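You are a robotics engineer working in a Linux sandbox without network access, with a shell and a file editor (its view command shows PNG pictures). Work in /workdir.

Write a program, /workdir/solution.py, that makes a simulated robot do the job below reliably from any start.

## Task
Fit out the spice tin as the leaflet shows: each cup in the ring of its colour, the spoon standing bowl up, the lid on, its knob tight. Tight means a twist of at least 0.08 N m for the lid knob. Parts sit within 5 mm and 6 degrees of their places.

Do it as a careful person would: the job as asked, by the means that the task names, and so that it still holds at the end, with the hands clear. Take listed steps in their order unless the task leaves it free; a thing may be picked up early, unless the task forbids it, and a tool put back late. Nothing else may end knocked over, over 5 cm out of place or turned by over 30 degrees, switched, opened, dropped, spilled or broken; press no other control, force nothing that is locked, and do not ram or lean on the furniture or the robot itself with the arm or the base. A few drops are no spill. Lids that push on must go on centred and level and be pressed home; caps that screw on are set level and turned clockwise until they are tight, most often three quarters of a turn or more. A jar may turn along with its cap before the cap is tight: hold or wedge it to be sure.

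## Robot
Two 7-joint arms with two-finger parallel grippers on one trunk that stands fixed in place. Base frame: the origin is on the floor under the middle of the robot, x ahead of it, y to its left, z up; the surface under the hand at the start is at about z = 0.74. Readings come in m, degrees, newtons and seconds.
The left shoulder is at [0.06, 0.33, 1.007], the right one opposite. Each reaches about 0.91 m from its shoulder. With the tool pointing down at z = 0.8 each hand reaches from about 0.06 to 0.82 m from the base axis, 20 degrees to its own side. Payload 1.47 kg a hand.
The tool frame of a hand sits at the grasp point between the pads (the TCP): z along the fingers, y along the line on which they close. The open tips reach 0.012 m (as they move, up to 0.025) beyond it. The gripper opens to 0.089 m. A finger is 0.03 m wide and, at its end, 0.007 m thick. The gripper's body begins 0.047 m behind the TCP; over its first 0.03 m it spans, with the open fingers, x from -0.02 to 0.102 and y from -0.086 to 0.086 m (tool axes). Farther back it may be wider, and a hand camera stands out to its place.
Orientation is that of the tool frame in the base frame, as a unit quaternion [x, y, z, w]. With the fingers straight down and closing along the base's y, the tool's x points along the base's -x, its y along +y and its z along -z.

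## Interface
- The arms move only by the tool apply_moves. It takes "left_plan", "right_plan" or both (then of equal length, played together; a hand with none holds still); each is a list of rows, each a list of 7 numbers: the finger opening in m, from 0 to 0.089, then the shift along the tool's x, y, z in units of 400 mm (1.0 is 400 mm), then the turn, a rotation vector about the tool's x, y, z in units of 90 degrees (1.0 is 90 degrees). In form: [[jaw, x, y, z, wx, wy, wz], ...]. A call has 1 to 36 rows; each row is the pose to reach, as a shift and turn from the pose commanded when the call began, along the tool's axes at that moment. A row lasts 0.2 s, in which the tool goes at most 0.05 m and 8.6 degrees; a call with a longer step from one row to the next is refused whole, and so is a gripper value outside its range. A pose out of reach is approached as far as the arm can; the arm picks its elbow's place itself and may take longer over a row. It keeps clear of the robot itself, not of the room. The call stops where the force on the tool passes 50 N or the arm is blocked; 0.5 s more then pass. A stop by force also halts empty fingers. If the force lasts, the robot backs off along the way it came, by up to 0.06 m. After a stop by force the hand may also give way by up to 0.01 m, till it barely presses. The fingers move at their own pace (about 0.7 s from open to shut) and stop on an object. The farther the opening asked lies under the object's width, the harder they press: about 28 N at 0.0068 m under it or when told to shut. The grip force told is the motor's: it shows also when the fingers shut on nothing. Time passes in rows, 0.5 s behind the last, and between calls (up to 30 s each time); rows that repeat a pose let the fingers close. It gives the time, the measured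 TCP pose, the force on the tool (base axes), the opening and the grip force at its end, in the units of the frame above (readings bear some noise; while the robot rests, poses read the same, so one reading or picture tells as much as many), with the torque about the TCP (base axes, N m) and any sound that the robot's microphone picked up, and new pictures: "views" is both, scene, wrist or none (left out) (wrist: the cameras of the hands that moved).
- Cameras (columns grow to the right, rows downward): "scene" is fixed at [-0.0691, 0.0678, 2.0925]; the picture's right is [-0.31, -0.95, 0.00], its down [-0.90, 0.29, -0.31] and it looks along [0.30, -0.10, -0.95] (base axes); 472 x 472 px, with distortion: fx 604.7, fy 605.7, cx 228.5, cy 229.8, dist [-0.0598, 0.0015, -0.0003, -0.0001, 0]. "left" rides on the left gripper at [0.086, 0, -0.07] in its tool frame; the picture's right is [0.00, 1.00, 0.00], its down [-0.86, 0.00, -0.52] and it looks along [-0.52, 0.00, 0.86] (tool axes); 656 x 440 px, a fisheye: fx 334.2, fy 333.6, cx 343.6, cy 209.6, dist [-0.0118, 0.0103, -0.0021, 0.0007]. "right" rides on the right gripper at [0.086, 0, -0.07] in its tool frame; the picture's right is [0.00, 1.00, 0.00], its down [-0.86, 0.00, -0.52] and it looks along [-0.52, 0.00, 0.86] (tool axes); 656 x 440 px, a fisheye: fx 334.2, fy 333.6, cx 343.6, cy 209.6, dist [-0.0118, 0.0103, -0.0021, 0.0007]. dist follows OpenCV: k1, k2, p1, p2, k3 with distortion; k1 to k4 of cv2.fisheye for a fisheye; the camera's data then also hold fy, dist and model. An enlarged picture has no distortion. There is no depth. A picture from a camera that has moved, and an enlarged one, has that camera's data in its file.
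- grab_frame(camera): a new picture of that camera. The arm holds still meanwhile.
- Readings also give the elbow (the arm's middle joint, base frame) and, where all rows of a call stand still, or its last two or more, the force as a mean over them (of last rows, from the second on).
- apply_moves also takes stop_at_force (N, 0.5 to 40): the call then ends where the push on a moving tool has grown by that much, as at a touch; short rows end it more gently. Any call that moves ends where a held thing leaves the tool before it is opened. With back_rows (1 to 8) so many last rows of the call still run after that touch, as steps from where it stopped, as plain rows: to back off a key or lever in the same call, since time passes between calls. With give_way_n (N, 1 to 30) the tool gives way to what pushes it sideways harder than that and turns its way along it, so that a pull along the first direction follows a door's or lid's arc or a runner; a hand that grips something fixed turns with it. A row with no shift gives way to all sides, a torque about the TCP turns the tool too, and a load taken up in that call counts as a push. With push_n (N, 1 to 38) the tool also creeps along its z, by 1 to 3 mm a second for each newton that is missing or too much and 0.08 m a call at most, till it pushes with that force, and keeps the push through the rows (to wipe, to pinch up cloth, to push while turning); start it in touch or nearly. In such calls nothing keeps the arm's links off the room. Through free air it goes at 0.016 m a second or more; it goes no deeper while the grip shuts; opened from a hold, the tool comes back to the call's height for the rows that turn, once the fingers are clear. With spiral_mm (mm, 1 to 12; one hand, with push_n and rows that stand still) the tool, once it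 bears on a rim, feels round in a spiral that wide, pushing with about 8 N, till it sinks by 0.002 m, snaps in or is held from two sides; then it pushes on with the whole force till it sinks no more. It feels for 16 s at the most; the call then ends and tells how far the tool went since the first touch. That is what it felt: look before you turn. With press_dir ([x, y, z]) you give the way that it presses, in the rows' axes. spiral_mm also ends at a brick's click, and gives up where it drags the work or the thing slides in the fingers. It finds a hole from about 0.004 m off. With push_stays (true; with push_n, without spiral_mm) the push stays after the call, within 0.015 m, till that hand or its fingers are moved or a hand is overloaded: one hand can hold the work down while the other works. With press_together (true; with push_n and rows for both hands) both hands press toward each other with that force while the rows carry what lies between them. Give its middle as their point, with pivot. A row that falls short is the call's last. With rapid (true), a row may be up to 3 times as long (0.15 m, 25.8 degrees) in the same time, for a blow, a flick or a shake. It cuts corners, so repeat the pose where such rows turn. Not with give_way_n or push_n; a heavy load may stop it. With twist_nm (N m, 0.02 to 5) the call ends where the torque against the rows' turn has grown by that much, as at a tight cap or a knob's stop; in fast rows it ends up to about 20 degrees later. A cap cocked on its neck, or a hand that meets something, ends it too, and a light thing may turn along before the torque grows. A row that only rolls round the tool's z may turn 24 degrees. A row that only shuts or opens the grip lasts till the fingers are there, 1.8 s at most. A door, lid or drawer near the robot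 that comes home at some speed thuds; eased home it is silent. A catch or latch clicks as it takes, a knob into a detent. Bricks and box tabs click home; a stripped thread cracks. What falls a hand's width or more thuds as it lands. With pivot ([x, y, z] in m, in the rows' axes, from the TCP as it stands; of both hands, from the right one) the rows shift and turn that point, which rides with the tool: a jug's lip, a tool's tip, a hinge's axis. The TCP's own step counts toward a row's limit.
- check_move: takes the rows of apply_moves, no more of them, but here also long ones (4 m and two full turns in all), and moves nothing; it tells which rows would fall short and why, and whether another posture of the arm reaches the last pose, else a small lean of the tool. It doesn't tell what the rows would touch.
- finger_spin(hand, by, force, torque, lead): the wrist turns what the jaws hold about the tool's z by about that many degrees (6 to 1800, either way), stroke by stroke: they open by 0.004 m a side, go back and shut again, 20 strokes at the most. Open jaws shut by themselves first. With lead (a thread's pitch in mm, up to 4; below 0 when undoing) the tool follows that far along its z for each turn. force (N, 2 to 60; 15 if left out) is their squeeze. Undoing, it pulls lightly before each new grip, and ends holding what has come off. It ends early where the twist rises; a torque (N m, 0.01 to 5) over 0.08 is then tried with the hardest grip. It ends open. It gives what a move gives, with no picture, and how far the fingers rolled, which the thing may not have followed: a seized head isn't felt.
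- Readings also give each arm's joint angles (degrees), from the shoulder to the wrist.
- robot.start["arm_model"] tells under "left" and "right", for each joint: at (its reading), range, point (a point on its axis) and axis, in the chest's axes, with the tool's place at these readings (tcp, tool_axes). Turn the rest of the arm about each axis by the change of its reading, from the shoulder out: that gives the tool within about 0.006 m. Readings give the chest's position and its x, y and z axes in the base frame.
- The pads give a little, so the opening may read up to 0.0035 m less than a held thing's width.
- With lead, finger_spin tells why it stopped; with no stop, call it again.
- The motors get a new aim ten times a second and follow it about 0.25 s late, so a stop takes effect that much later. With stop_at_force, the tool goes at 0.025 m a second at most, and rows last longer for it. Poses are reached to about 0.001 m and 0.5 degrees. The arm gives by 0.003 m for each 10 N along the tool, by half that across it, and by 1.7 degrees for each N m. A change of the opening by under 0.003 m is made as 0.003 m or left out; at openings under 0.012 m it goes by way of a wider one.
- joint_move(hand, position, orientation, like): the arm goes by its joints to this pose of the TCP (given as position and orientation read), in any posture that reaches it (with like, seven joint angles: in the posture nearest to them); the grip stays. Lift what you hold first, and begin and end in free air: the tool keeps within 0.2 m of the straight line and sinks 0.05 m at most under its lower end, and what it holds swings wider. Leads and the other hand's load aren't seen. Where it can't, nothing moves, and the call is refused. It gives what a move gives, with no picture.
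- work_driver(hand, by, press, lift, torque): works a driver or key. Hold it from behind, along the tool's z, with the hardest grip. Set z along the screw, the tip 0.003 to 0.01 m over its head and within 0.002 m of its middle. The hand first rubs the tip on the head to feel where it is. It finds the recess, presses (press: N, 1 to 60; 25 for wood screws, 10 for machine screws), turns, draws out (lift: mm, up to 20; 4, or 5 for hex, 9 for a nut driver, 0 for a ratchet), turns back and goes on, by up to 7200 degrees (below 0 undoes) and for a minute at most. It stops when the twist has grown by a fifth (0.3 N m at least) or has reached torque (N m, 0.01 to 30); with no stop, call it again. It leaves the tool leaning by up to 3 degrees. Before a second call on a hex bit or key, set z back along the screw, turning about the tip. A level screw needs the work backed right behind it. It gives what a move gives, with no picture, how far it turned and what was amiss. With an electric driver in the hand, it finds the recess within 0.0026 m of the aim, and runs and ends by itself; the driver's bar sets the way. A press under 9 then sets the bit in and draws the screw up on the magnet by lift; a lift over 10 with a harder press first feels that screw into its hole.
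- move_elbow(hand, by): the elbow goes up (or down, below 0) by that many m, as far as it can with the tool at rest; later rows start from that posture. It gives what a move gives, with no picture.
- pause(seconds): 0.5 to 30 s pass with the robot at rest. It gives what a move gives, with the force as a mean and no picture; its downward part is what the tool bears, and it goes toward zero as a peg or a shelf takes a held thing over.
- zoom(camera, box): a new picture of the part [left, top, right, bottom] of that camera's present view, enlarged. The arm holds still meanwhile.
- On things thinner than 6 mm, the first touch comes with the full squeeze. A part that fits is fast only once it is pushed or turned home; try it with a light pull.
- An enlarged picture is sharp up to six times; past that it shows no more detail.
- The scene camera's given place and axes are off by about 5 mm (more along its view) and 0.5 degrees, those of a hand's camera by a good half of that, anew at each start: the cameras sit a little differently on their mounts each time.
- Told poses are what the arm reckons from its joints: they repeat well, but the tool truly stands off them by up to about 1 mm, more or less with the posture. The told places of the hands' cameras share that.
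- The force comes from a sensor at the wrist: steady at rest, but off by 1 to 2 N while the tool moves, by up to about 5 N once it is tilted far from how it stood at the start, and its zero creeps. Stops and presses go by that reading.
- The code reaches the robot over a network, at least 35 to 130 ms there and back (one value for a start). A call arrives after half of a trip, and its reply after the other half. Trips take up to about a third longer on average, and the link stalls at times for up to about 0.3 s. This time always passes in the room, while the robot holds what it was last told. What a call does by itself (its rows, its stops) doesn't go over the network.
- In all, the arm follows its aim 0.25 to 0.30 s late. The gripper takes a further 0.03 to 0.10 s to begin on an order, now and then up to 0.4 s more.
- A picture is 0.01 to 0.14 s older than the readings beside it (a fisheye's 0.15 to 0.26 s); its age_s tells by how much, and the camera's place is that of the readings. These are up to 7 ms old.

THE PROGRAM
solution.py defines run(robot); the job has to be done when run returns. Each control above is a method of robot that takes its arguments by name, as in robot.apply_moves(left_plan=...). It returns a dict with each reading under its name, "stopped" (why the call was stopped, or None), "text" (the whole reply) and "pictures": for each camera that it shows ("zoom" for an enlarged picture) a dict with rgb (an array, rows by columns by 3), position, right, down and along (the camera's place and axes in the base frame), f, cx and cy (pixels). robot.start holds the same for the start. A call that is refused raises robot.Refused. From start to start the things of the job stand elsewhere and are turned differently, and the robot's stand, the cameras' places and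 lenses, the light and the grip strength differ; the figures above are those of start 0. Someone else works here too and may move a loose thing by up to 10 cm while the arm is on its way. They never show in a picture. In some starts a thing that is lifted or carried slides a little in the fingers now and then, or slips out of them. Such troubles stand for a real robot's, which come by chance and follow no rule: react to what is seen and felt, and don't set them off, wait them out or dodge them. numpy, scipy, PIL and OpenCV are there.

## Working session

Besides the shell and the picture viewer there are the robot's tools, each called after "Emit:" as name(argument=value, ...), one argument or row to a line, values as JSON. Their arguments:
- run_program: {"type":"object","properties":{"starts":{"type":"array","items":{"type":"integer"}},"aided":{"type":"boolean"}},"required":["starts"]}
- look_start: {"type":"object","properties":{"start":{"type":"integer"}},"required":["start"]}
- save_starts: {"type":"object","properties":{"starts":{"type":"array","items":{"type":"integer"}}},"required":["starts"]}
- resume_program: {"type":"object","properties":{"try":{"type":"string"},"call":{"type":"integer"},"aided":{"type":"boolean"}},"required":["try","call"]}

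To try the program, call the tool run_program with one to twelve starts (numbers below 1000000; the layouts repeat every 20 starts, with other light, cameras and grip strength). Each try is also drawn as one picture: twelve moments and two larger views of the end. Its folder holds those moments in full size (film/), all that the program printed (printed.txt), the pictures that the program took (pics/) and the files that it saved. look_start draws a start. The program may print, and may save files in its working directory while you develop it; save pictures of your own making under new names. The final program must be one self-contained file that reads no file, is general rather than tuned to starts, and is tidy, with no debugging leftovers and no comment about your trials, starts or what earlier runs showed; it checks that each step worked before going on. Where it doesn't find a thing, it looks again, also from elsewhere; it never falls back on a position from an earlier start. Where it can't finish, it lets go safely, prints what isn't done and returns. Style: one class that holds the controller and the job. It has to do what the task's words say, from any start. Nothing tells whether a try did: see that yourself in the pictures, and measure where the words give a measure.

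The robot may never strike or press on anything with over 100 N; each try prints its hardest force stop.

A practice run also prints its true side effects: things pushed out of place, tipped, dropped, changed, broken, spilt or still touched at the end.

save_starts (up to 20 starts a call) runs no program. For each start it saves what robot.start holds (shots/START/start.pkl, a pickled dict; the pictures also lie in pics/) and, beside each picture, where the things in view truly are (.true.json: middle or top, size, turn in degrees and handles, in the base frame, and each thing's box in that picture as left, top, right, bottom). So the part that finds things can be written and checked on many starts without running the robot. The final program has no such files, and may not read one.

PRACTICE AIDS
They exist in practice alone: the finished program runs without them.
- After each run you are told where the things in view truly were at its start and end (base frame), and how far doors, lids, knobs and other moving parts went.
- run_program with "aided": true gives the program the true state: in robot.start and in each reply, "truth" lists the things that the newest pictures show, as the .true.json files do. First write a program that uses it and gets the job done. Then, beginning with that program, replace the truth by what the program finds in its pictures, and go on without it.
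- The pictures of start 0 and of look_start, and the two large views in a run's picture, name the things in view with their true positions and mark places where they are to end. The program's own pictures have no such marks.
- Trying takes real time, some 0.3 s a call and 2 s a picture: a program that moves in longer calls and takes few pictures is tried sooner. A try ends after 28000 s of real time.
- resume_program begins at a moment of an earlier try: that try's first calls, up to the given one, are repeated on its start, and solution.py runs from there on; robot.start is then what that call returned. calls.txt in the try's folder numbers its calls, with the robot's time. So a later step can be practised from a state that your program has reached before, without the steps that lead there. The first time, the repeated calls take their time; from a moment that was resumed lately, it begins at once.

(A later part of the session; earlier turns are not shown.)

```bash
cd /workdir && cat src/e_motion.py src/f_hands.py
```

```text
    # ------------------------------------------------------------------ motion

    def call(self, control, **arguments):
        reply = getattr(self.robot, control)(**arguments)
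        self.state.update(reply)
        if self.held:
            position, rotation = self.pose(self.held.hand)
            thing = self.things[self.held.name]
            thing.position, thing.rotation = position + rotation @ self.held.offset, rotation @ self.held.rotation
        return reply

    def picture(self, hand, around=None, radius=0.03):
        """A new view from a hand, enlarged round a point if one is given."""
        if around is None:
            return self.make_view(hand, self.robot.grab_frame(camera=hand)["pictures"][hand])
        whole = self.make_view(hand, self.robot.start["pictures"][hand])
        half = max(55.0, whole.focal[0] * radius / np.linalg.norm(around - whole.position))
        middle = self.project(whole, around).clip(half, np.array(whole.rgb.shape[1::-1]) - half - 1)
        box = [int(edge) for edge in (*(middle - half), *(middle + half))]
        return self.make_view(hand, self.robot.zoom(camera=hand, box=box)["pictures"]["zoom"])

    @staticmethod
    def easy_yaw(hand, position):
        """The yaw at which the wrist stands in the middle of its range."""
        return bearing(position - SHOULDER * [1, SIDE[hand], 1]) + 180.0 * SIDE[hand]

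    def path(self, hand, position, rotation, step):
        """Poses on the straight way to a goal, the wrist turning the way that its range allows."""
        here, now = self.pose(hand)
        (yaw0, lean0), (yaw1, lean1) = yaw_and_lean(now), yaw_and_lean(rotation)
        near0 = self.easy_yaw(hand, here) + SIDE[hand] * self.state[hand + "_joint angles"][6]
        near1 = self.easy_yaw(hand, position)
        yaw0, yaw1 = near0 + wrap(yaw0 - near0), near1 + wrap(yaw1 - near1)
        if abs(wrap(yaw1 - yaw0)) < 15:
            yaw1 = yaw0 + wrap(yaw1 - yaw0)
        angle = abs(yaw1 - yaw0) + np.degrees(np.linalg.norm(lean1 - lean0))
        count = int(np.ceil(max(np.linalg.norm(position - here) / step, angle / 8.0, 1)))
        strides = [0.25, 0.5, 0.75] + [1.0] * (count - 3) + [0.75, 0.5, 0.25] if step > 0.02 and count > 2 else [1.0] * count
        return [(here + t * (position - here), tool_pose(yaw0 + t * (yaw1 - yaw0), lean0 + t * (lean1 - lean0)))
                for t in np.cumsum(strides) / sum(strides)]

    def rows(self, hand, poses):
        here, now = self.pose(hand)
        return [[self.jaw[hand], *((position - here) @ now / 0.4).tolist(),
                 *(Rotation.from_matrix(now.T @ rotation).as_rotvec(degrees=True) / 90).tolist()]
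                for position, rotation in poses]

    def go(self, hand, position, rotation=None, jaw=None, step=0.045, rest=1, **options):
        """Moves straight to a pose; False if the move was stopped on the way."""
        position = np.array(position, float)
        rotation = self.pose(hand)[1] if rotation is None else rotation
        if jaw is not None:
            self.jaw[hand] = float(min(jaw, OPEN))
        poses = self.path(hand, position, rotation, step)
        while poses:
            count = 20 if len(poses) > 22 else len(poses)
            part, poses = poses[:count], poses[count:]
            rows = self.rows(hand, part + [part[-1]] * (0 if poses else rest))
            if self.call("apply_moves", **{hand + "_plan": rows}, **options)["stopped"]:
                return False
            if poses:
                poses = self.path(hand, position, rotation, step)
        return True

    def reach(self, hand, position, rotation=None, jaw=None, slack=0.002, **options):
        """Moves straight to a pose and makes sure that the hand is there."""
        rotation = self.pose(hand)[1] if rotation is None else rotation
        for _ in range(3):
            if not self.go(hand, position, rotation, jaw, **options):
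                raise Trouble(f"the {hand} arm was stopped: {self.state['stopped']}")
            here, now = self.pose(hand)
            if np.linalg.norm(here - position) < slack and angle_between(now, rotation) < 1.0 + 300 * slack:
                return
            if "at its end" in self.state["text"]:
                print("   elbow", self.state[hand + "_joint angles"], self.state[hand + "_elbow"])
                self.call("move_elbow", hand=hand, by=0.1)
                print("   elbow", self.state[hand + "_joint angles"], self.state[hand + "_elbow"])
        if np.linalg.norm(here - position) > 2 * slack or angle_between(now, rotation) > 3.0 + 300 * slack:
            raise Trouble(f"the {hand} arm fell short")

    def cruise(self, hand):
        """The height at which the hand and what it holds pass over everything on the board."""
        if not self.held or self.held.hand != hand:
            return BOARD + 0.11
        return BOARD + (0.092 if "lid" in self.placed else 0.075) + self.held.offset[2]

    def rise(self, hand, height, step=0.03):
        here = self.pose(hand)[0]
        if here[2] < height - 0.004:
            self.reach(hand, [*here[:2], height], slack=0.01, step=step, rest=0)

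    def travel(self, hand, position, rotation, jaw=None, slack=0.002):
        """Goes to a pose over the tops of all things, with the other hand out of the way."""
        self.park("left" if hand == "right" else "right")
        step = 0.035 if self.held else 0.045
        if apart(self.pose(hand)[0], position) > 0.015 or angle_between(self.pose(hand)[1], rotation) > 10:
            self.rise(hand, self.cruise(hand))
            if position[2] < self.cruise(hand) - 0.004:
                self.reach(hand, [*position[:2], self.cruise(hand)], rotation, jaw, 0.01, step=step, rest=0)
        self.reach(hand, position, rotation, jaw, slack, step=step, rest=2)

    def park(self, hand):
        place = PARKING * [1, SIDE[hand], 1]
        if np.linalg.norm(self.pose(hand)[0] - place) > 0.05:
            self.rise(hand, self.cruise(hand))
            self.reach(hand, place, tool_pose(self.easy_yaw(hand, place) - 100 * SIDE[hand]), OPEN, 0.02, rest=0)

    def fingers(self, hand, jaw):
        self.jaw[hand] = float(min(jaw, OPEN))
        self.call("apply_moves", **{hand + "_plan": [[self.jaw[hand]] + [0.0] * 6] * 3})

    def roll(self, hand, degrees, count, rest=0, **options):
        """Turns the tool about its own axis, clockwise as seen from above; False if that was stopped."""
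        rows = [[self.jaw[hand], 0.0, 0.0, 0.0, 0.0, 0.0, degrees * k / count / 90] for k in range(1, count + 1)]
        return not self.call("apply_moves", **{hand + "_plan": rows + rows[-1:] * rest}, **options)["stopped"]

    # ------------------------------------------------------------------ taking and putting

    def strain(self, hand, position, rotation):
        """What a pose costs in stretch, wrist turn and nearness to the robot or the leaflet."""
        stretch = apart(position, SHOULDER[:2] * [1, SIDE[hand]])
        wrist = abs(wrap(yaw_and_lean(rotation)[0] - self.easy_yaw(hand, position)))
        camera = position + rotation @ [0.102, 0.0, -0.06]
        return (15 * max(0.0, stretch - 0.55) + 200 * max(0.0, stretch - 0.7) + max(0.0, wrist - 110) / 20
                + max(0.0, wrist - 140) + 30 * max(0.0, camera[0] - self.things["tin"].position[0] - 0.1)
                + 20 * max(0.0, 0.19 - camera[0]))

    def crowding(self, name, position, rotation, gap):
        """What it costs that the gripper in this pose comes near to other things."""
        tip, half = tip_reach(gap), gap / 2
        points = [(x, side * (half + y), tip + z) for side in (-1, 1)
                  for wide, y, z in ((0.015, 0.007, 0.0), (0.008, 0.014, -0.008), (0.016, 0.016, -0.036),
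                                     (0.018, 0.045, -0.052)) for x in (-wide, 0.0, wide)]
        points += [(x, y, -0.047) for x in (-0.02, 0.04, 0.1) for y in np.linspace(-0.086, 0.086, 7)]
        points = position + np.array(points) @ rotation.T
        room = min(np.maximum(apart(points, thing.position) - thing.part.radius,
                              2 * (points[:, 2] - thing.position[2] - thing.part.height)).min()
                   for thing in self.things.values() if thing.name != name)
        return 150 * max(0.0, 0.018 - room) + 2000 * max(0.0, 0.002 - room)

    def grip_place(self, thing, rotation, aside=0.0):
        """The TCP's place for a grip, with the thing that far along the tool's x from the pads' middle."""
        hold = GRIPS[thing.name]
        return thing.position + hold.tips * thing.rotation[:, 2] - rotation @ [aside, 0.0, tip_reach(hold.width)]

    def choose(self, options):
        """The cheapest of the options (with cost, hand, position, rotation) that its arm can get to."""
        failed = []
        options = sorted(options, key=lambda option: option.cost)
        for option in options:
            if len(failed) > 40 or option.cost > options[0].cost + 40:
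                break
            if any(option.hand == other.hand and angle_between(option.rotation, other.rotation) < 45
                   and option.rotation[:, 2] @ other.rotation[:, 2] > 0.995 for other in failed):
                continue
            self.park("left" if option.hand == "right" else "right")
            way = self.path(option.hand, option.position - 0.06 * option.rotation[:, 2], option.rotation, 0.045)
            rows = self.rows(option.hand, way[2::3] + [way[-1], (option.position, option.rotation)])
            if "fall short" not in self.robot.check_move(**{option.hand + "_plan": rows})["text"]:
                return option
            failed.append(option)
            print("   no way", option.hand, round(option.cost, 1), np.round(yaw_and_lean(option.rotation)[0]), np.degrees(yaw_and_lean(option.rotation)[1]).round())
        raise Trouble("no arm gets to it")

    def option(self, hand, thing, rotation, cost=0.0, aside=0.0, **more):
        position = self.grip_place(thing, rotation, aside)
        cost += self.strain(hand, position, rotation)
        cost += self.crowding(thing.name, position, rotation, GRIPS[thing.name].opening)
        return SimpleNamespace(cost=cost, hand=hand, position=position, rotation=rotation, aside=aside, **more)

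    def take(self, name, way, look):
        """Grips a thing and lifts it, looking at it again at each stage of the way down."""
        hand, hold = way.hand, GRIPS[name]
        back = -way.rotation[:, 2]
        above = way.position + back * (self.cruise(hand) - way.position[2]) / back[2]
        self.travel(hand, above, way.rotation, hold.opening, 0.004)
        for stage in range(5):
            thing = self.things[name] = look(hand)
            rotation = way.rotation
            if thing.part is FRAME:
                rotation = thing.rotation @ way.frame.T @ rotation
            place = self.grip_place(thing, rotation, way.aside)
            off = (place - self.pose(hand)[0]) @ rotation
            if np.linalg.norm(off[:2]) < 0.002 and abs(off[2]) < 0.003:
                break
            if stage == 0 or np.linalg.norm(off[:2]) > 0.004:
                self.reach(hand, place + back * (thing.part.height - hold.tips + 0.015), rotation, step=0.02)
            elif not self.go(hand, place, rotation, step=0.005, rest=2, stop_at_force=4):
                raise Trouble("the fingers met something")
        else:
            raise Trouble("it doesn't stay in its place")
        self.fingers(hand, hold.squeeze)
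        if abs(self.gap(hand) - hold.width) > (0.004 if hold.squeeze else 0.0025):
            raise Trouble(f"the fingers shut to {self.gap(hand)} m")
        position, rotation = self.pose(hand)
        offset = (thing.position - position) @ rotation
        offset[1] -= (thing.position + hold.tips * thing.rotation[:, 2] - position) @ rotation[:, 1]
        self.held = SimpleNamespace(name=name, hand=hand, offset=offset, rotation=rotation.T @ thing.rotation,
                                    gap=self.gap(hand))
        self.reach(hand, position + 0.025 * UP, slack=0.004, step=0.008, rest=0)
        self.check_grip()

    def check_grip(self):
        if self.gap(self.held.hand) < self.held.gap - 0.002:
            raise Trouble("it has slipped out of the fingers")

    def note_in_hand(self, thing):
        position, rotation = self.pose(self.held.hand)
        self.held.offset, self.held.rotation = (thing.position - position) @ rotation, rotation.T @ thing.rotation
        self.things[thing.name] = thing

    def tool_for(self, foot, yaw):
        """The tool's pose, at about this yaw, that holds the thing in hand upright with its foot at a place."""
        rotation = tool_pose(yaw)
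        rotation = Rotation.from_rotvec(-lean_of(rotation @ self.held.rotation[:, 2])).as_matrix() @ rotation
        return foot - rotation @ self.held.offset, rotation

    def lower(self, foot, yaw, clear, force=3.0):
        """Lowers the thing in hand onto a place till it touches; tells how far over that place it stopped."""
        hand = self.held.hand
        position, rotation = self.tool_for(foot, yaw)
        self.reach(hand, position + clear * UP, rotation, slack=0.001, step=0.015)
        for push in (force, force + 2):
            self.go(hand, position - 0.004 * UP, rotation, step=0.004, stop_at_force=push)
            self.check_grip()
            short = self.pose(hand)[0][2] - position[2]
            print("   lower", round(short, 4), self.state["stopped"] is not None)
            if short < 0.002:
                break
        return short

    def release(self, opening):
        hand, self.held = self.held.hand, None
        self.fingers(hand, opening)
        self.rise(hand, self.pose(hand)[0][2] + 0.025, step=0.01)

    def free_spot(self, name, near):
        """A bare place on the board, between the things that stand on it, where both arms get to."""
        others = [thing for thing in self.things.values() if thing.name != name]
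        tin = self.things["tin"].position
        spots = np.dstack([TABLE_GRID[::5, ::5], np.full(TABLE_GRID[::5, ::5].shape[:2], BOARD)]).reshape(-1, 3)
        spots = spots[(abs(spots - self.board_middle)[:, :2] < BOARD_HALF - 0.045).all(1)]
        room = np.min([apart(spots, thing.position) - thing.part.radius for thing in others], axis=0)
        stretch = np.max([apart(spots, SHOULDER[:2] * [1, side]) for side in (-1, 1)], axis=0)
        cost = 20 * np.maximum(0.07 - room, 0) + 4 * np.maximum(stretch - 0.62, 0) + 0.3 * apart(spots, near)
        return spots[(cost + 2 * np.maximum(0.33 - spots[:, 0], 0) + np.maximum(spots[:, 0] - tin[0], 0)).argmin()]

    def set_down(self):
        """Stands the thing in hand upright on a bare place of the board."""
        name, hand = self.held.name, self.held.hand
        foot = self.free_spot(name, self.things[name].position)
        poses = [(yaw, *self.tool_for(foot, yaw)) for yaw in range(0, 360, 15)]
        way = self.choose([SimpleNamespace(
            hand=hand, yaw=yaw, position=position, rotation=rotation,
            cost=self.strain(hand, position, rotation) + self.strain(hand, position - 0.25 * rotation[:, 2], rotation)
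            + self.crowding(name, position, rotation, GRIPS[name].opening)) for yaw, position, rotation in poses])
        self.travel(hand, way.position + 0.06 * UP, way.rotation, slack=0.004)
        self.lower(foot, way.yaw, 0.015)
        self.release(GRIPS[name].opening)
```

```bash
cd /workdir && cat src/g_job.py; cat mk.py dev.py seed.py ed.py
```

```text
    # ------------------------------------------------------------------ the job

    def survey(self):
        """Looks over the whole table with both hands and finds all that is still to be used."""
        views = []
        for hand in SIDE:
            here = self.pose(hand)[0]
            self.rise(hand, self.cruise(hand))
            if not self.calibrated:
                self.reach(hand, [min(here[0], 0.45), here[1], max(here[2], PARKING[2])], slack=0.02, rest=0)
        for hand in SIDE:
            own = []
            for place in SURVEY * [1, SIDE[hand], 1]:
                self.travel(hand, place, tool_pose(90 * SIDE[hand]), OPEN, 0.02)
                own.append(self.picture(hand))
            if hand not in self.calibrated and self.calibrate(own) > 0.6:
                self.calibrated.add(hand)
            views += own
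        self.take_stock(views)

    def take_stock(self, views):
        known, self.things = self.things, {}

        def best(name, shape, radii, height, count):
            fits = [self.fit(guess, views) for guess in self.candidates(name, shape, views, radii, height, count)]
            thing = max(fits, key=lambda fit: fit.score, default=None)
            if thing and thing.score > shape.sure:
                self.things[name] = thing

        if "lid" in self.placed:
            self.things = {name: known[name] for name in ["tin", *self.placed]}
        else:
            best("tin", TIN, [0.0953], 0.061, 3)
            best("lid", LID, [0.079, 0.0975], 0.0135, 3)
        if "tin" in self.things and "lid" not in self.placed:
            shift = self.things["tin"].position - known.get("tin", self.things["tin"]).position
            for name in self.placed:
                self.things[name] = known[name]
                known[name].position = known[name].position + shift
        if "frame" not in self.placed:
            frame = self.find_frame(views)
            if frame.score > FRAME.sure:
                self.things["frame"] = frame
        self.find_cups(views, [colour for colour in RINGS if colour not in self.placed])
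        best("knob", KNOB, [0.0157], 0.025, 6)
        best("holder", HOLDER, [0.012, 0.004], 0.014, 15)
        if "holder" in self.things and "spoon" not in self.placed:
            self.things["spoon"] = thing_at("spoon", SPOON, self.things["holder"].position)
        if not known and "tin" in self.things:
            self.board_middle = self.things["tin"].position - [0.05, 0, 0]

    def need(self, *names):
        for name in names:
            if name not in self.things:
                raise Trouble(f"{name} is not found")
        return self.things[names[0]]

    def confirm(self, thing, views, free=SLIDES, reaches=(6, 4, 2.5, 1.5, 1.5)):
        """Fits a thing where it is believed to be."""
        found = self.fit(thing, views, free, reaches)
        self.debug(found, thing)
        if found.score < thing.part.sure or found.seen < 0.12:
            raise Trouble(f"{thing.name} is not where it was")
        return found

    def debug(self, found, thing):
        print("   fit", found.name, f"{self.state['clock']:.0f}s", ((found.position - thing.position) * 1000).round(1),
              f"tilt {tilt_of(found.rotation):.1f} score {found.score:.2f} seen {found.seen:.2f}")

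    def follow_frame(self, view):
        """Measures the frame in the tin anew, with the cups that stand in it."""
        cups = [colour for colour in RINGS if colour in self.placed]
        frame = self.things["frame"]
        rims = [circle(0.0242, CUP.height, 32, centre=RINGS[colour][:2], kind=BRIGHT_LINE) for colour in cups]
        filled = part(FRAME.radius, FRAME.height, [FRAME.rows, *rims], sure=FRAME.sure)
        found = self.confirm(thing_at("frame", filled, frame.position, frame.rotation), [view], TURNS)
        frame.position, frame.rotation = found.position, found.rotation
        for colour in cups:
            self.things[colour].position = frame.position + frame.rotation @ RINGS[colour]
        return frame

    def put_frame(self):
        frame, tin = self.need("frame", "tin"), self.things["tin"]
        goal = thing_at("frame", FRAME, tin.position + IN_TIN * UP)
        way = self.choose([self.option(hand, frame, frame.rotation @ tool_pose(yaw), yaw=yaw, frame=frame.rotation,
                                       cost=self.strain(hand, goal.position, tool_pose(yaw)))
                           for hand in SIDE for yaw in range(0, 360, 60)])
        hand = way.hand
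        self.take("frame", way, lambda _: self.confirm(self.things["frame"], [self.picture(hand)], TURNS))
        self.rise(hand, self.cruise(hand))
        self.travel(hand, [*tin.position[:2], self.cruise(hand)], tool_pose(way.yaw), slack=0.003)
        self.check_grip()
        view = self.picture(hand)
        self.note_in_hand(self.confirm(self.things["frame"], [view], ANY))
        tin = self.things["tin"] = self.confirm(tin, [view])
        yaw = yaw_and_lean(self.pose(hand)[1])[0] - bearing(self.things["frame"].rotation[:, 0])
        short = self.lower(tin.position + IN_TIN * UP, yaw, TIN.height + 0.004)
        print("   frame short", short)
        if short > 0.003:
            raise Trouble("it doesn't go down into the tin")
        self.release(0.085)
        self.rise(hand, BOARD + 0.13)
        self.things["frame"].position[2] = BOARD + IN_TIN
        self.things["frame"].rotation = turn(UP, bearing(self.things["frame"].rotation[:, 0]))
        self.reach(hand, self.pose(hand)[0], slack=0.01)
        self.follow_frame(self.picture(hand))

    def look_at_cup(self, colour, hand):
        view = self.picture(hand)
        cup = self.things[colour]
        if tilt_of(cup.rotation) < 7 and abs(cup.position[2] - BOARD) < 0.004:
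            rim = cup.position + CUP.height * cup.rotation[:, 2]
            cup = self.confirm(thing_at(colour, CUP, [*rim[:2], BOARD]), [view])
        else:
            cup = self.confirm(cup, [view], TIPS)
        misfits = self.band_misfits(cup, [view])
        print("   hue", colour, misfits.round(1))
        if misfits[list(RINGS).index(colour)] > misfits.min() + 3:
            raise Trouble("another cup stands in its place")
        return cup

    def ways_to_cup(self, colour):
        """The grips on a cup, each with the yaw at which the fingers then fit between the ring's neighbours."""
        cup, frame = self.need(colour, "frame"), self.things["frame"]
        outward = frame.rotation @ RINGS[colour]
        ring = frame.position + outward + 0.05 * UP
        ends = ([(bearing(outward), 0.006), (bearing(-outward), -0.006)] if RINGS[colour].any()
                else [(yaw, 0.0) for yaw in range(0, 360, 30)])
        leaning = tilt_of(cup.rotation) > 7
        for hand in SIDE:
            cost, yaw, aside = min((self.strain(hand, ring, tool_pose(yaw)), yaw, aside) for yaw, aside in ends)
            relay = cost > 8
            cost = min(cost, 8) + 0.3 * (np.linalg.norm(self.pose(hand)[0] - PARKING * [1, SIDE[hand], 1]) < 0.05)
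            for turned in range(0, 360, 15):
                matched = tool_pose(turned, lean_of(cup.rotation[:, 2]) * leaning)
                for pitch in (0, -10, 10, -20, 20) if leaning else (0,):
                    rotation = matched @ turn([0, 1, 0], pitch)
                    if pitch == 0 or tilt_of(rotation) < tilt_of(matched) - 0.8 * abs(pitch):
                        extra = 5 * bool(pitch) + abs(wrap(turned - yaw)) / 400
                        yield self.option(hand, cup, rotation, cost + extra, 0.0 if pitch else aside,
                                          yaw=yaw, relay=relay or bool(pitch))

    def put_cup(self, colour):
        for _ in range(3):
            way = self.choose(self.ways_to_cup(colour))
            hand = way.hand
            print("  way", colour, hand, round(way.cost, 1), round(yaw_and_lean(way.rotation)[0]), round(way.yaw), way.relay)
            self.take(colour, way, partial(self.look_at_cup, colour))
            self.rise(hand, self.cruise(hand))
            self.reach(hand, self.pose(hand)[0], slack=0.01)
            self.note_in_hand(self.confirm(self.things[colour], [self.picture(hand)], TIPS))
            if not way.relay and tilt_of(self.held.rotation) < 6:
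                break
            self.set_down()
        else:
            raise Trouble("it doesn't sit straight in the fingers")
        frame = self.things["frame"]
        position, rotation = self.tool_for(frame.position + frame.rotation @ RINGS[colour], way.yaw)
        self.travel(hand, [*position[:2], self.cruise(hand)], rotation, slack=0.003)
        self.check_grip()
        view = self.picture(hand)
        self.note_in_hand(self.confirm(self.things[colour], [view], TIPS))
        frame = self.follow_frame(view)
        print("   held", (self.held.offset * 1000).round(1), np.degrees(self.held.rotation[:2, 2]).round(1))
        ring = frame.position + frame.rotation @ RINGS[colour]
        short = self.lower(ring, way.yaw, CUP.height + 0.006)
        print("   cup short", round(short, 4), self.state[hand + "_ft_force"])
        if short > 0.003:
            raise Trouble("it doesn't go down into its ring")
        self.release(0.055)
        self.reach(hand, [*self.pose(hand)[0][:2], BOARD + 0.13], jaw=GRIPS[colour].opening, slack=0.006, rest=2)
        view = self.picture(hand)
        self.things[colour] = self.confirm(thing_at(colour, CUP, ring), [view])
        if apart(self.things[colour].position, ring) > 0.004:
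            raise Trouble("it doesn't stand in its ring")

    def look_down(self, hand, point, yaw, jaw, radius):
        """An enlarged view of a point from almost straight above it."""
        rotation = tool_pose(yaw)
        self.travel(hand, [*(point - 0.06 * rotation[:, 0])[:2], BOARD + 0.12], rotation, jaw, 0.004)
        return self.picture(hand, point, radius)

    def put_spoon(self):
        spoon, frame = self.need("spoon", "holder"), self.things["frame"]
        socket = frame.position + frame.rotation @ SOCKET
        inward = -frame.rotation @ SOCKET
        way = self.choose([self.option(hand, spoon, tool_pose(yaw), self.strain(hand, socket, tool_pose(yaw)),
                                       -0.008 * np.sign(tool_pose(yaw)[:, 0] @ inward), yaw=yaw)
                           for hand in SIDE for yaw in (-90, 90)])
        hand, yaw = way.hand, way.yaw
        view = self.look_down(hand, socket + FRAME.height * UP, yaw, OPEN, 0.03)
        socket = self.confirm(thing_at("socket", SOCKET_TOP, socket), [view], reaches=(12, 8, 4, 2, 2)).position
        seen_at = self.follow_frame(self.picture(hand))
        socket = (socket - seen_at.position) @ seen_at.rotation

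        def look(_):
            holder = self.things["holder"]
            view = self.picture(hand, holder.position + 0.03 * UP)
            holder = self.things["holder"] = self.confirm(holder, [view], reaches=(12, 8, 4, 2, 2))
            self.confirm(thing_at("spoon", SPOON, holder.position), [view], reaches=(8, 5, 3, 2, 2))
            return thing_at("spoon", SPOON, holder.position)

        self.take("spoon", way, look)
        self.rise(hand, self.cruise(hand))
        position, rotation = self.tool_for(frame.position + frame.rotation @ socket, yaw)
        self.travel(hand, [*position[:2], self.cruise(hand)], rotation)
        self.check_grip()
        self.picture(hand, self.things["spoon"].position + 0.02 * UP)
        frame = self.follow_frame(self.picture(hand))
        foot = frame.position + frame.rotation @ socket
        short = self.lower(foot + 0.0085 * UP, yaw, 0.02)
        print("   spoon short", short, self.state[hand + "_ft_force"])
        if short > 0.002:
            raise Trouble("it doesn't go down into its socket")
        self.release(0.012)
        view = self.look_down(hand, foot + 0.03 * UP, yaw, OPEN, 0.04)
        self.things["spoon"] = self.confirm(thing_at("spoon", SPOON, foot), [view], reaches=(8, 5, 3, 2, 2))

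    def ways_round(self, thing, goal):
        """The grips on a round thing that is to go to a place, each with the best yaw there."""
        for hand in SIDE:
            cost, yaw = min((self.strain(hand, goal, tool_pose(yaw)), yaw) for yaw in range(0, 360, 15))
            for turned in range(0, 360, 15):
                yield self.option(hand, thing, tool_pose(turned), cost + abs(wrap(turned - yaw)) / 400, yaw=yaw)

    def put_lid(self):
        lid, tin = self.need("lid", "tin"), self.things["tin"]
        way = self.choose(self.ways_round(lid, tin.position))
        hand, yaw = way.hand, way.yaw
        rotation = tool_pose(yaw)
        self.travel(hand, tin.position + 0.02 * rotation[:, 0] + 0.14 * UP, rotation, OPEN, 0.01)
        view = self.picture(hand)
        tin = self.things["tin"] = self.confirm(tin, [view])
        self.follow_frame(view)
        self.take("lid", way, lambda _: self.confirm(self.things["lid"], [self.picture(hand)]))
        self.rise(hand, self.cruise(hand))
        self.travel(hand, [*tin.position[:2], self.cruise(hand)], rotation)
        self.check_grip()
        view = self.picture(hand)
        self.note_in_hand(self.confirm(self.things["lid"], [view], TIPS))
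        self.debug(self.fit(tin, [view]), tin)
        self.follow_frame(view)
        seat = tin.position + LID_SEAT * UP
        short = self.lower(seat, yaw, 0.018)
        print("   lid short", short, self.state[hand + "_ft_force"])
        if short > 0.003:
            raise Trouble("it doesn't go down over the rim")
        self.roll(hand, 0, 6, push_n=15)
        print("   pressed", self.state[hand + "_position"], self.state[hand + "_ft_force"])
        self.release(GRIPS["lid"].opening)
        self.reach(hand, seat + 0.02 * rotation[:, 0] + 0.11 * UP, jaw=OPEN, slack=0.01, rest=2)
        lid = self.confirm(thing_at("lid", LID, seat), [self.picture(hand)], TIPS)
        if tilt_of(lid.rotation) > 2.5 or abs(lid.position[2] - seat[2]) > 0.005:
            raise Trouble("it doesn't sit home on the tin")
        self.things["lid"] = thing_at("lid", LID, [*lid.position[:2], seat[2]])

    def put_knob(self):
        knob, lid = self.need("knob"), self.things["lid"]
        way = self.choose(self.ways_round(knob, lid.position))
        hand = way.hand
        self.take("knob", way, lambda _: self.confirm(self.things["knob"], [self.picture(hand)]))
        self.rise(hand, self.cruise(hand))
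        yaw = self.easy_yaw(hand, lid.position) + STROKE / 2
        self.travel(hand, [*lid.position[:2], self.cruise(hand)], tool_pose(yaw))
        self.check_grip()
        view = self.picture(hand)
        lid = self.things["lid"] = self.confirm(lid, [view])
        knob = self.things["knob"]
        self.debug(self.fit(knob, [view], RISES), knob)
        short = self.lower(np.r_[lid.position[:2], BOARD + KNOB_START], yaw, 0.013)
        print("   knob short", short, self.state[hand + "_ft_force"])
        if short > 0.003:
            seated = self.pose(hand)[0][2] - short
            self.roll(hand, 0, 3, push_n=9, spiral_mm=5)
            print("   spiral", self.state["text"][-300:])
            if self.pose(hand)[0][2] > seated + 0.003:
                raise Trouble("it doesn't go down over the stud")
        self.screw_on(hand, yaw)
        self.release(GRIPS["knob"].opening)
        self.reach(hand, [*lid.position[:2], BOARD + 0.15], slack=0.01, rest=2)
        knob = thing_at("knob", KNOB, [*lid.position[:2], BOARD + KNOB_SEAT])
        self.things["knob"] = self.confirm(knob, [self.picture(hand)], RISES)

    def screw_on(self, hand, yaw):
        """Turns the knob down its stud, pushing so that the lid can't turn along, then tightens it."""
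        start, turned = self.pose(hand)[0], 0.0

        def regrip():
            self.fingers(hand, 0.045)
            back = (yaw - yaw_and_lean(self.pose(hand)[1])[0] + 30) % 360 - 30
            self.roll(hand, -back, int(abs(back) / 20) + 1)
            self.reach(hand, start - turned / 360 * PITCH * UP, tool_pose(yaw))
            rest = self.state[hand + "_moment"][2]
            self.fingers(hand, GRIPS["knob"].squeeze)
            self.check_grip()
            return rest

        for _ in range(14):
            self.roll(hand, 0, 3, push_n=10)
            free = self.roll(hand, STROKE, STROKE // 10, push_n=10, twist_nm=0.06)
            turned += (yaw - yaw_and_lean(self.pose(hand)[1])[0] + 30) % 360 - 30
            print("   stroke", round(turned), self.state[hand + "_position"], self.state[hand + "_ft_force"], self.state[hand + "_moment"], self.state["stopped"])
            rest = regrip()
            if not free and turned > 1000:
                break
        else:
            raise Trouble("it doesn't get tight")
        self.roll(hand, 0, 4, push_n=14)
        for _ in range(20):
            self.roll(hand, 3, 2, 2, push_n=14)
            twist = self.state[hand + "_moment"][2] - rest
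            print("   twist", round(twist, 3), self.state[hand + "_ft_force"])
            if twist > 0.14:
                return
        if twist < 0.1:
            raise Trouble("it doesn't get tight")

    def let_go(self):
        """Frees both hands: what is still held is stood on the board."""
        if self.held and self.gap(self.held.hand) > self.held.gap - 0.002:
            self.rise(self.held.hand, self.cruise(self.held.hand))
            self.set_down()
        self.held = None
        for hand in SIDE:
            if self.state[hand + "_gripper_force"] > 5:
                self.fingers(hand, self.gap(hand) + 0.008)
            self.rise(hand, self.cruise(hand))

    def run(self):
        steps = {"frame": self.put_frame, **{colour: partial(self.put_cup, colour) for colour in RINGS},
                 "spoon": self.put_spoon, "lid": self.put_lid, "knob": self.put_knob}
        self.survey()
        for name, step in steps.items():
            if name in self.placed:
                continue
            for _ in range(7):
                try:
                    step()
                    self.placed.append(name)
                    break
                except (Trouble, self.robot.Refused) as trouble:
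                    print(f"TROUBLE {name}: {trouble}", self.state["clock"])
                    try:
                        self.let_go()
                        self.survey()
                    except (Trouble, self.robot.Refused) as trouble:
                        print(f"TROUBLE recovering: {trouble}", self.state["clock"])
            else:
                break
        for hand in SIDE:
            self.park(hand)
        missing = [name for name in steps if name not in self.placed]
        print("Not done: " + ", ".join(missing) if missing else "The spice tin is fitted out.")


def run(robot):
    SpiceTinJob(robot).run()
"""dev build: logging proxy, prints go to dbg.txt, only troubles are printed. mk.py [n placed, for resume]"""
import sys
from dev import build
n=int(sys.argv[1]) if len(sys.argv)>1 else 0
src=build(out=None)+open('/workdir/logger.py').read()+'''
import builtins
_dbg = []
def print(*a):
    if not _dbg: _dbg.append(open('dbg.txt', 'w'))
    t = ' '.join(str(x) for x in a); _dbg[0].write(t + '\\n'); _dbg[0].flush()
    if not t.startswith(' '): builtins.print(t[:110])
def run(robot):
    log = _Log(robot)
    if robot.start.get('clock', 1) > 0:
        log.start = dict(log.pause(seconds=0.5), pictures={h: log.grab_frame(camera=h)['pictures'][h] for h in SIDE})
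    job = SpiceTinJob(log)
    if robot.start.get('clock', 1) > 0:
        exec(%r)
    job.run()
''' % (open('/workdir/seed.py').read().replace('@N',str(n)).replace('@TIN',sys.argv[2] if len(sys.argv)>2 else '0,0'))
open('/workdir/solution.py','w').write(src)
import sys,pickle,json,glob,time,numpy as np,cv2
np.set_printoptions(precision=2,suppress=True,linewidth=220)
def build(parts=None,out='/workdir/solution.py'):
    src=''.join(open(f).read() for f in sorted(glob.glob('/workdir/src/*.py')))
    if out: open(out,'w').write(src)
    return src
def save(f,im): cv2.imwrite(f,np.clip(im,0,255).astype('u1')[:,:,::-1])
def truth(s):
    T={}
    for c in ['scene','left','right']:
        for t in json.load(open(f'/workdir/shots/{s}/pics/000_{c}.true.json'))['things']: T[t['name']]=t
    return T
class Fake:
    class Refused(Exception): pass
    def __init__(s,start): s.start=start
def start(s): return pickle.load(open(f'/workdir/shots/{s}/start.pkl','rb'))

def load_log(folder):
    out=[]
    with open(folder+'/log.pkl','rb') as f:
        while True:
            try: n,k,o=pickle.load(f)
            except EOFError: break
            if isinstance(o,dict) and o.get('pictures'):
                for p in o['pictures'].values(): p['rgb']=cv2.imdecode(p['rgb'],1)
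            out.append((n,k,o))
    return out

def views_of(folder,Job,calibrate=True,which=None):
    """job with calibrated mounts, and all views of a log (with .truth, .index)"""
    log=load_log(folder); j=Job(Fake(log[0][2])); views=[]
    for i,(n,k,o) in enumerate(log):
        if not isinstance(o,dict): continue
        if n!='check_move': j.state.update(o)
        for c,p in (o.get('pictures') or {}).items():
            h=k.get('camera',c)
            if h=='scene' or (which and not which(i)): continue
            v=j.make_view(h,p); v.truth={t['name']:t for t in o.get('truth',[])}; v.index=i; views.append(v)
    if calibrate:
        for h in('left','right'):
            vs=[v for v in views if v.hand==h and v.gap>0.088 and v.fisheye][:6]
            if vs: j.calibrate(vs)
        for v in views: j.place_camera(v)
    return j,views
def sheet(ims,cols,f,scale=1.0):
    ims=[cv2.resize(np.clip(i,0,255).astype('u1'),None,fx=scale,fy=scale,interpolation=cv2.INTER_AREA if scale<1 else cv2.INTER_CUBIC) for i in ims]
    H=max(i.shape[0] for i in ims); W=max(i.shape[1] for i in ims); rows=-(-len(ims)//cols)
    out=np.zeros((rows*H,cols*W,3),'u1')
    for k,i in enumerate(ims):
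        if i.ndim==2: i=np.dstack([i]*3)
        out[k//cols*H:k//cols*H+i.shape[0],k%cols*W:k%cols*W+i.shape[1]]=i
    save(f,out)

def view_of_pkl(j,f,hand):
    from scipy.spatial.transform import Rotation
    o=pickle.load(open(f,'rb')); p=list(o['pictures'].values())[0]
    if hand+'_position' in o: j.state.update(o)
    else:
        A=np.c_[p['right'],p['down'],p['along']]; R=A@np.array([[0.0, -0.856, -0.517], [1.0, 0.0, 0.0], [0.0, -0.517, 0.856]]).T
        j.state[hand+'_orientation']=Rotation.from_matrix(R).as_quat(); j.state[hand+'_position']=np.array(p['position'])-R@[.086,0,-.0693]; j.state[hand+'_finger_gap']=.0888
    return j.make_view(hand,p)
def overlay(j,v,things,scale=1.0,box=None,gain=1.0,pad=25):
    im=cv2.resize(np.clip(v.rgb*gain,0,255).astype('u1'),None,fx=scale,fy=scale,interpolation=cv2.INTER_CUBIC); allp=[]
    for t,col in zip(things,[(0,255,0),(255,0,255),(0,255,255),(255,255,0)]*9):
        P,_,_=j.outline(v,t)
        if len(P)==0: continue
        px=(j.project(v,P)+.5)*scale-.5; allp.append(px)
        for u in px: cv2.circle(im,tuple(int(round(a*16)) for a in u),14,col,-1,cv2.LINE_AA,4)
    if box and allp:
        a=np.vstack(allp); c=(a.min(0)+a.max(0))/2; h=(a.max(0)-a.min(0)).max()/2+pad
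        im=cv2.warpAffine(im,np.array([[box/2/h,0,(h-c[0])*box/2/h],[0,box/2/h,(h-c[1])*box/2/h]]),(box,box),flags=cv2.INTER_AREA if h>box/2 else cv2.INTER_CUBIC)
    elif box: im=cv2.resize(im,(box,box))
    return im
def job0(Job,s=0):
    st=start(s); j=Job(Fake(st))
    for h in('left','right'): j.calibrate([j.make_view(h,st['pictures'][h])])
    return j
def revive(j,v):
    v.rgb=v.rgb.astype(np.float32); v.image=np.sqrt(v.rgb+6.0)*16.0; v.edges=j.edge_field(v.image,v.scale); return v
def tr(v,key):
    return next((t for n,t in v.truth.items() if key in n),None)
def raw(folder):
    out=[]
    with open(folder+'/log.pkl','rb') as f:
        while True:
            try: out.append(pickle.load(f))
            except EOFError: return out
tin = np.array([@TIN, BOARD])
job.placed = ["frame", *RINGS, "spoon", "lid"][:@N]
job.things["tin"] = thing_at("tin", TIN, tin)
job.board_middle = tin - [0.05, 0, 0]
for name in job.placed:
    job.things[name] = (thing_at(name, FRAME, tin + IN_TIN * UP) if name == "frame" else thing_at(name, LID, tin + LID_SEAT * UP) if name == "lid"
                        else thing_at(name, SPOON, tin + IN_TIN * UP + SOCKET) if name == "spoon" else thing_at(name, CUP, tin + IN_TIN * UP + RINGS[name]))
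def sub(f,a,b):
    f='/workdir/src/'+f; s=open(f).read(); assert s.count(a)==1,(f,a,s.count(a)); open(f,'w').write(s.replace(a,b))
def func(f,name,new):
    """replace a method"""
    import re
    f='/workdir/src/'+f; s=open(f).read()
    m=re.search(r'^    def '+name+r'\(.*?(?=^    def |^    @|^    # ---|^\S|\Z)',s,re.S|re.M); assert m,name
    tail=m.group(0)[len(m.group(0).rstrip('\n')):]
    open(f,'w').write(s[:m.start()]+(new.strip('\n')+tail if new.strip() else '')+s[m.end():])
```

```bash
cd /workdir; cat logger.py; cat dry.py; ls; ls runs | tail -30
```

```text
class _Log:
    def __init__(s, robot):
        import pickle
        s._r = robot; s.start = robot.start; s.Refused = robot.Refused; s._f = open('log.pkl', 'wb'); s._n = 0
        s._put('start', {}, robot.start)
    def _put(s, name, kw, o):
        import pickle
        if isinstance(o, dict) and o.get('pictures'):
            o = dict(o); o['pictures'] = {k: dict(p, rgb=cv2.imencode('.png', p['rgb'])[1]) for k, p in o['pictures'].items()}
        pickle.dump((name, kw, o), s._f); s._f.flush()
    def __getattr__(s, name):
        def f(**kw):
            try: o = getattr(s._r, name)(**kw)
            except s.Refused as e:
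                s._put(name, kw, 'REFUSED ' + str(e)); raise
            s._put(name, kw, o); s._n += 1
            return o
        return f
"""kinematic dry run: real survey pictures, later fits return their guess"""
from dev import *
exec(build(out=None))
class Mock:
    class Refused(Exception): pass
    def __init__(s,folder):
        log=load_log(folder); s.start=log[0][2]; s.st={k:v for k,v in s.start.items() if k!='pictures'}; s.folder=folder; s.t=0; s.n=0; s.pics=0; s.twist=0
    def apply_moves(s,**kw):
        h='left' if 'left_plan' in kw else 'right'; rows=np.array(kw[h+'_plan']); assert 1<=len(rows)<=36,len(rows)
        p=np.array(s.st[h+'_position']); R=Rotation.from_quat(s.st[h+'_orientation']).as_matrix()
        d=np.diff(np.vstack([np.zeros(7),rows]),axis=0); assert np.linalg.norm(d[:,1:4],axis=1).max()*.4<=.05
        Rs=Rotation.from_rotvec(np.vstack([np.zeros(3),rows[:,4:]])*np.pi/2); ang=np.degrees((Rs[:-1].inv()*Rs[1:]).magnitude()).max()
        assert ang<=(24 if not rows[:,1:6].any() else 8.6),ang
        assert 0<=rows[-1,0]<=.089
        p=p+R@rows[-1,1:4]*.4; R=R@Rs[-1].as_matrix(); stopped=None; j=s.job
        if 'stop_at_force' in kw and j.held: p=p+[0,0,.004*(j.held.name!='spoon')]
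        if 'twist_nm' in kw:
            s.twist+=1; stopped='twist' if s.twist>=7 else None
        s.st[h+'_moment']=[0,0,.2 if kw.get('push_n')==14 else 0]
        s.st[h+'_position']=p.tolist(); s.st[h+'_orientation']=Rotation.from_matrix(R).as_quat().tolist()
        w=[g.width for n,g in GRIPS.items() if g.squeeze==rows[-1,0] and n==s.cur]
        s.st[h+'_finger_gap']=w[0] if w else rows[-1,0]
        ja=list(s.st[h+'_joint angles']); ja[6]=SIDE[h]*wrap(yaw_and_lean(R)[0]-j.easy_yaw(h,p)); s.st[h+'_joint angles']=ja
        s.st['clock']+=.2*len(rows)+.6; s.n+=1
        return dict(s.st,stopped=stopped)
    def check_move(s,**kw): s.n+=1; return dict(text='every row is in reach')
    def grab_frame(s,camera): s.pics+=1; return dict(pictures={camera:s.start['pictures'][camera]})
    def zoom(s,camera,box): s.pics+=1; assert box[0]>=0 and box[1]>=0 and box[2]<656 and box[3]<440,box; return dict(pictures={'zoom':s.start['pictures'][camera]})
    def joint_move(s,hand,position,orientation,like=None):
        s.st[hand+'_position']=list(position); s.st[hand+'_orientation']=list(orientation); return dict(s.st,stopped=None)
class Dry(SpiceTinJob):
    real=False
    def take_stock(s,views,*a,**k):
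        jj,vs=views_of(s.robot.folder,SpiceTinJob); s.mount=jj.mount; s.real=True; super().take_stock(vs[2:12],*a,**k); s.real=False
    def calibrate(s,v): return 1
    def fit(s,g,views,*a,**k):
        t=super().fit(g,views,*a,**k)
        if s.real: return t
        t=SimpleNamespace(**vars(g)); t.score=t.seen=1; return t
    def band_misfits(s,c,v): return super().band_misfits(c,v) if s.real else np.zeros(7)
    def take(s,name,*a,**k): s.robot.cur=name; return super().take(name,*a,**k)
    def debug(s,*a): pass
import builtins
def print(*a):
    t=' '.join(map(str,a))
    if not t.startswith('   '): builtins.print(t,end=' |')
for f in sys.argv[1:]:
    m=Mock(f'runs/013_start{f}'); m.cur=None; j=m.job=Dry(m); j.run(); builtins.print('\n',f,m.st['clock'],m.n,m.pics)
base.py
cal1.py
cal2.py
close.pkl
colours.pkl
dev.py
dry.py
ed.py
lines.npy
logger.py
mk.py
mont.py
mounts.pkl
pics
prof.py
runs
seed.py
shots
solution.py
src
src_v2
start0
t1.py
t10.py
t11.py
t12.py
t13.py
t14.py
t15.py
t16.py
t17.py
t18.py
t19.py
t2.py
t20.py
t21.py
t22.py
t23.py
t24.py
t3.py
t4.py
t_cal.py
tab.py
tab2.py
tl.py
v.png
v_knob.png
v_spoon.png
vis.py
015_start104
015_start107
016_start0
016_start104
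016_start107
017_start200
017_start201
017_start202
017_start203
017_start204
017_start205
017_start206
017_start207
017_start208
017_start209
017_start210
017_start211
018_start208
019_start212
019_start213
019_start214
019_start215
019_start216
019_start217
019_start218
019_start219
019_start220
019_start221
019_start222
019_start223
```

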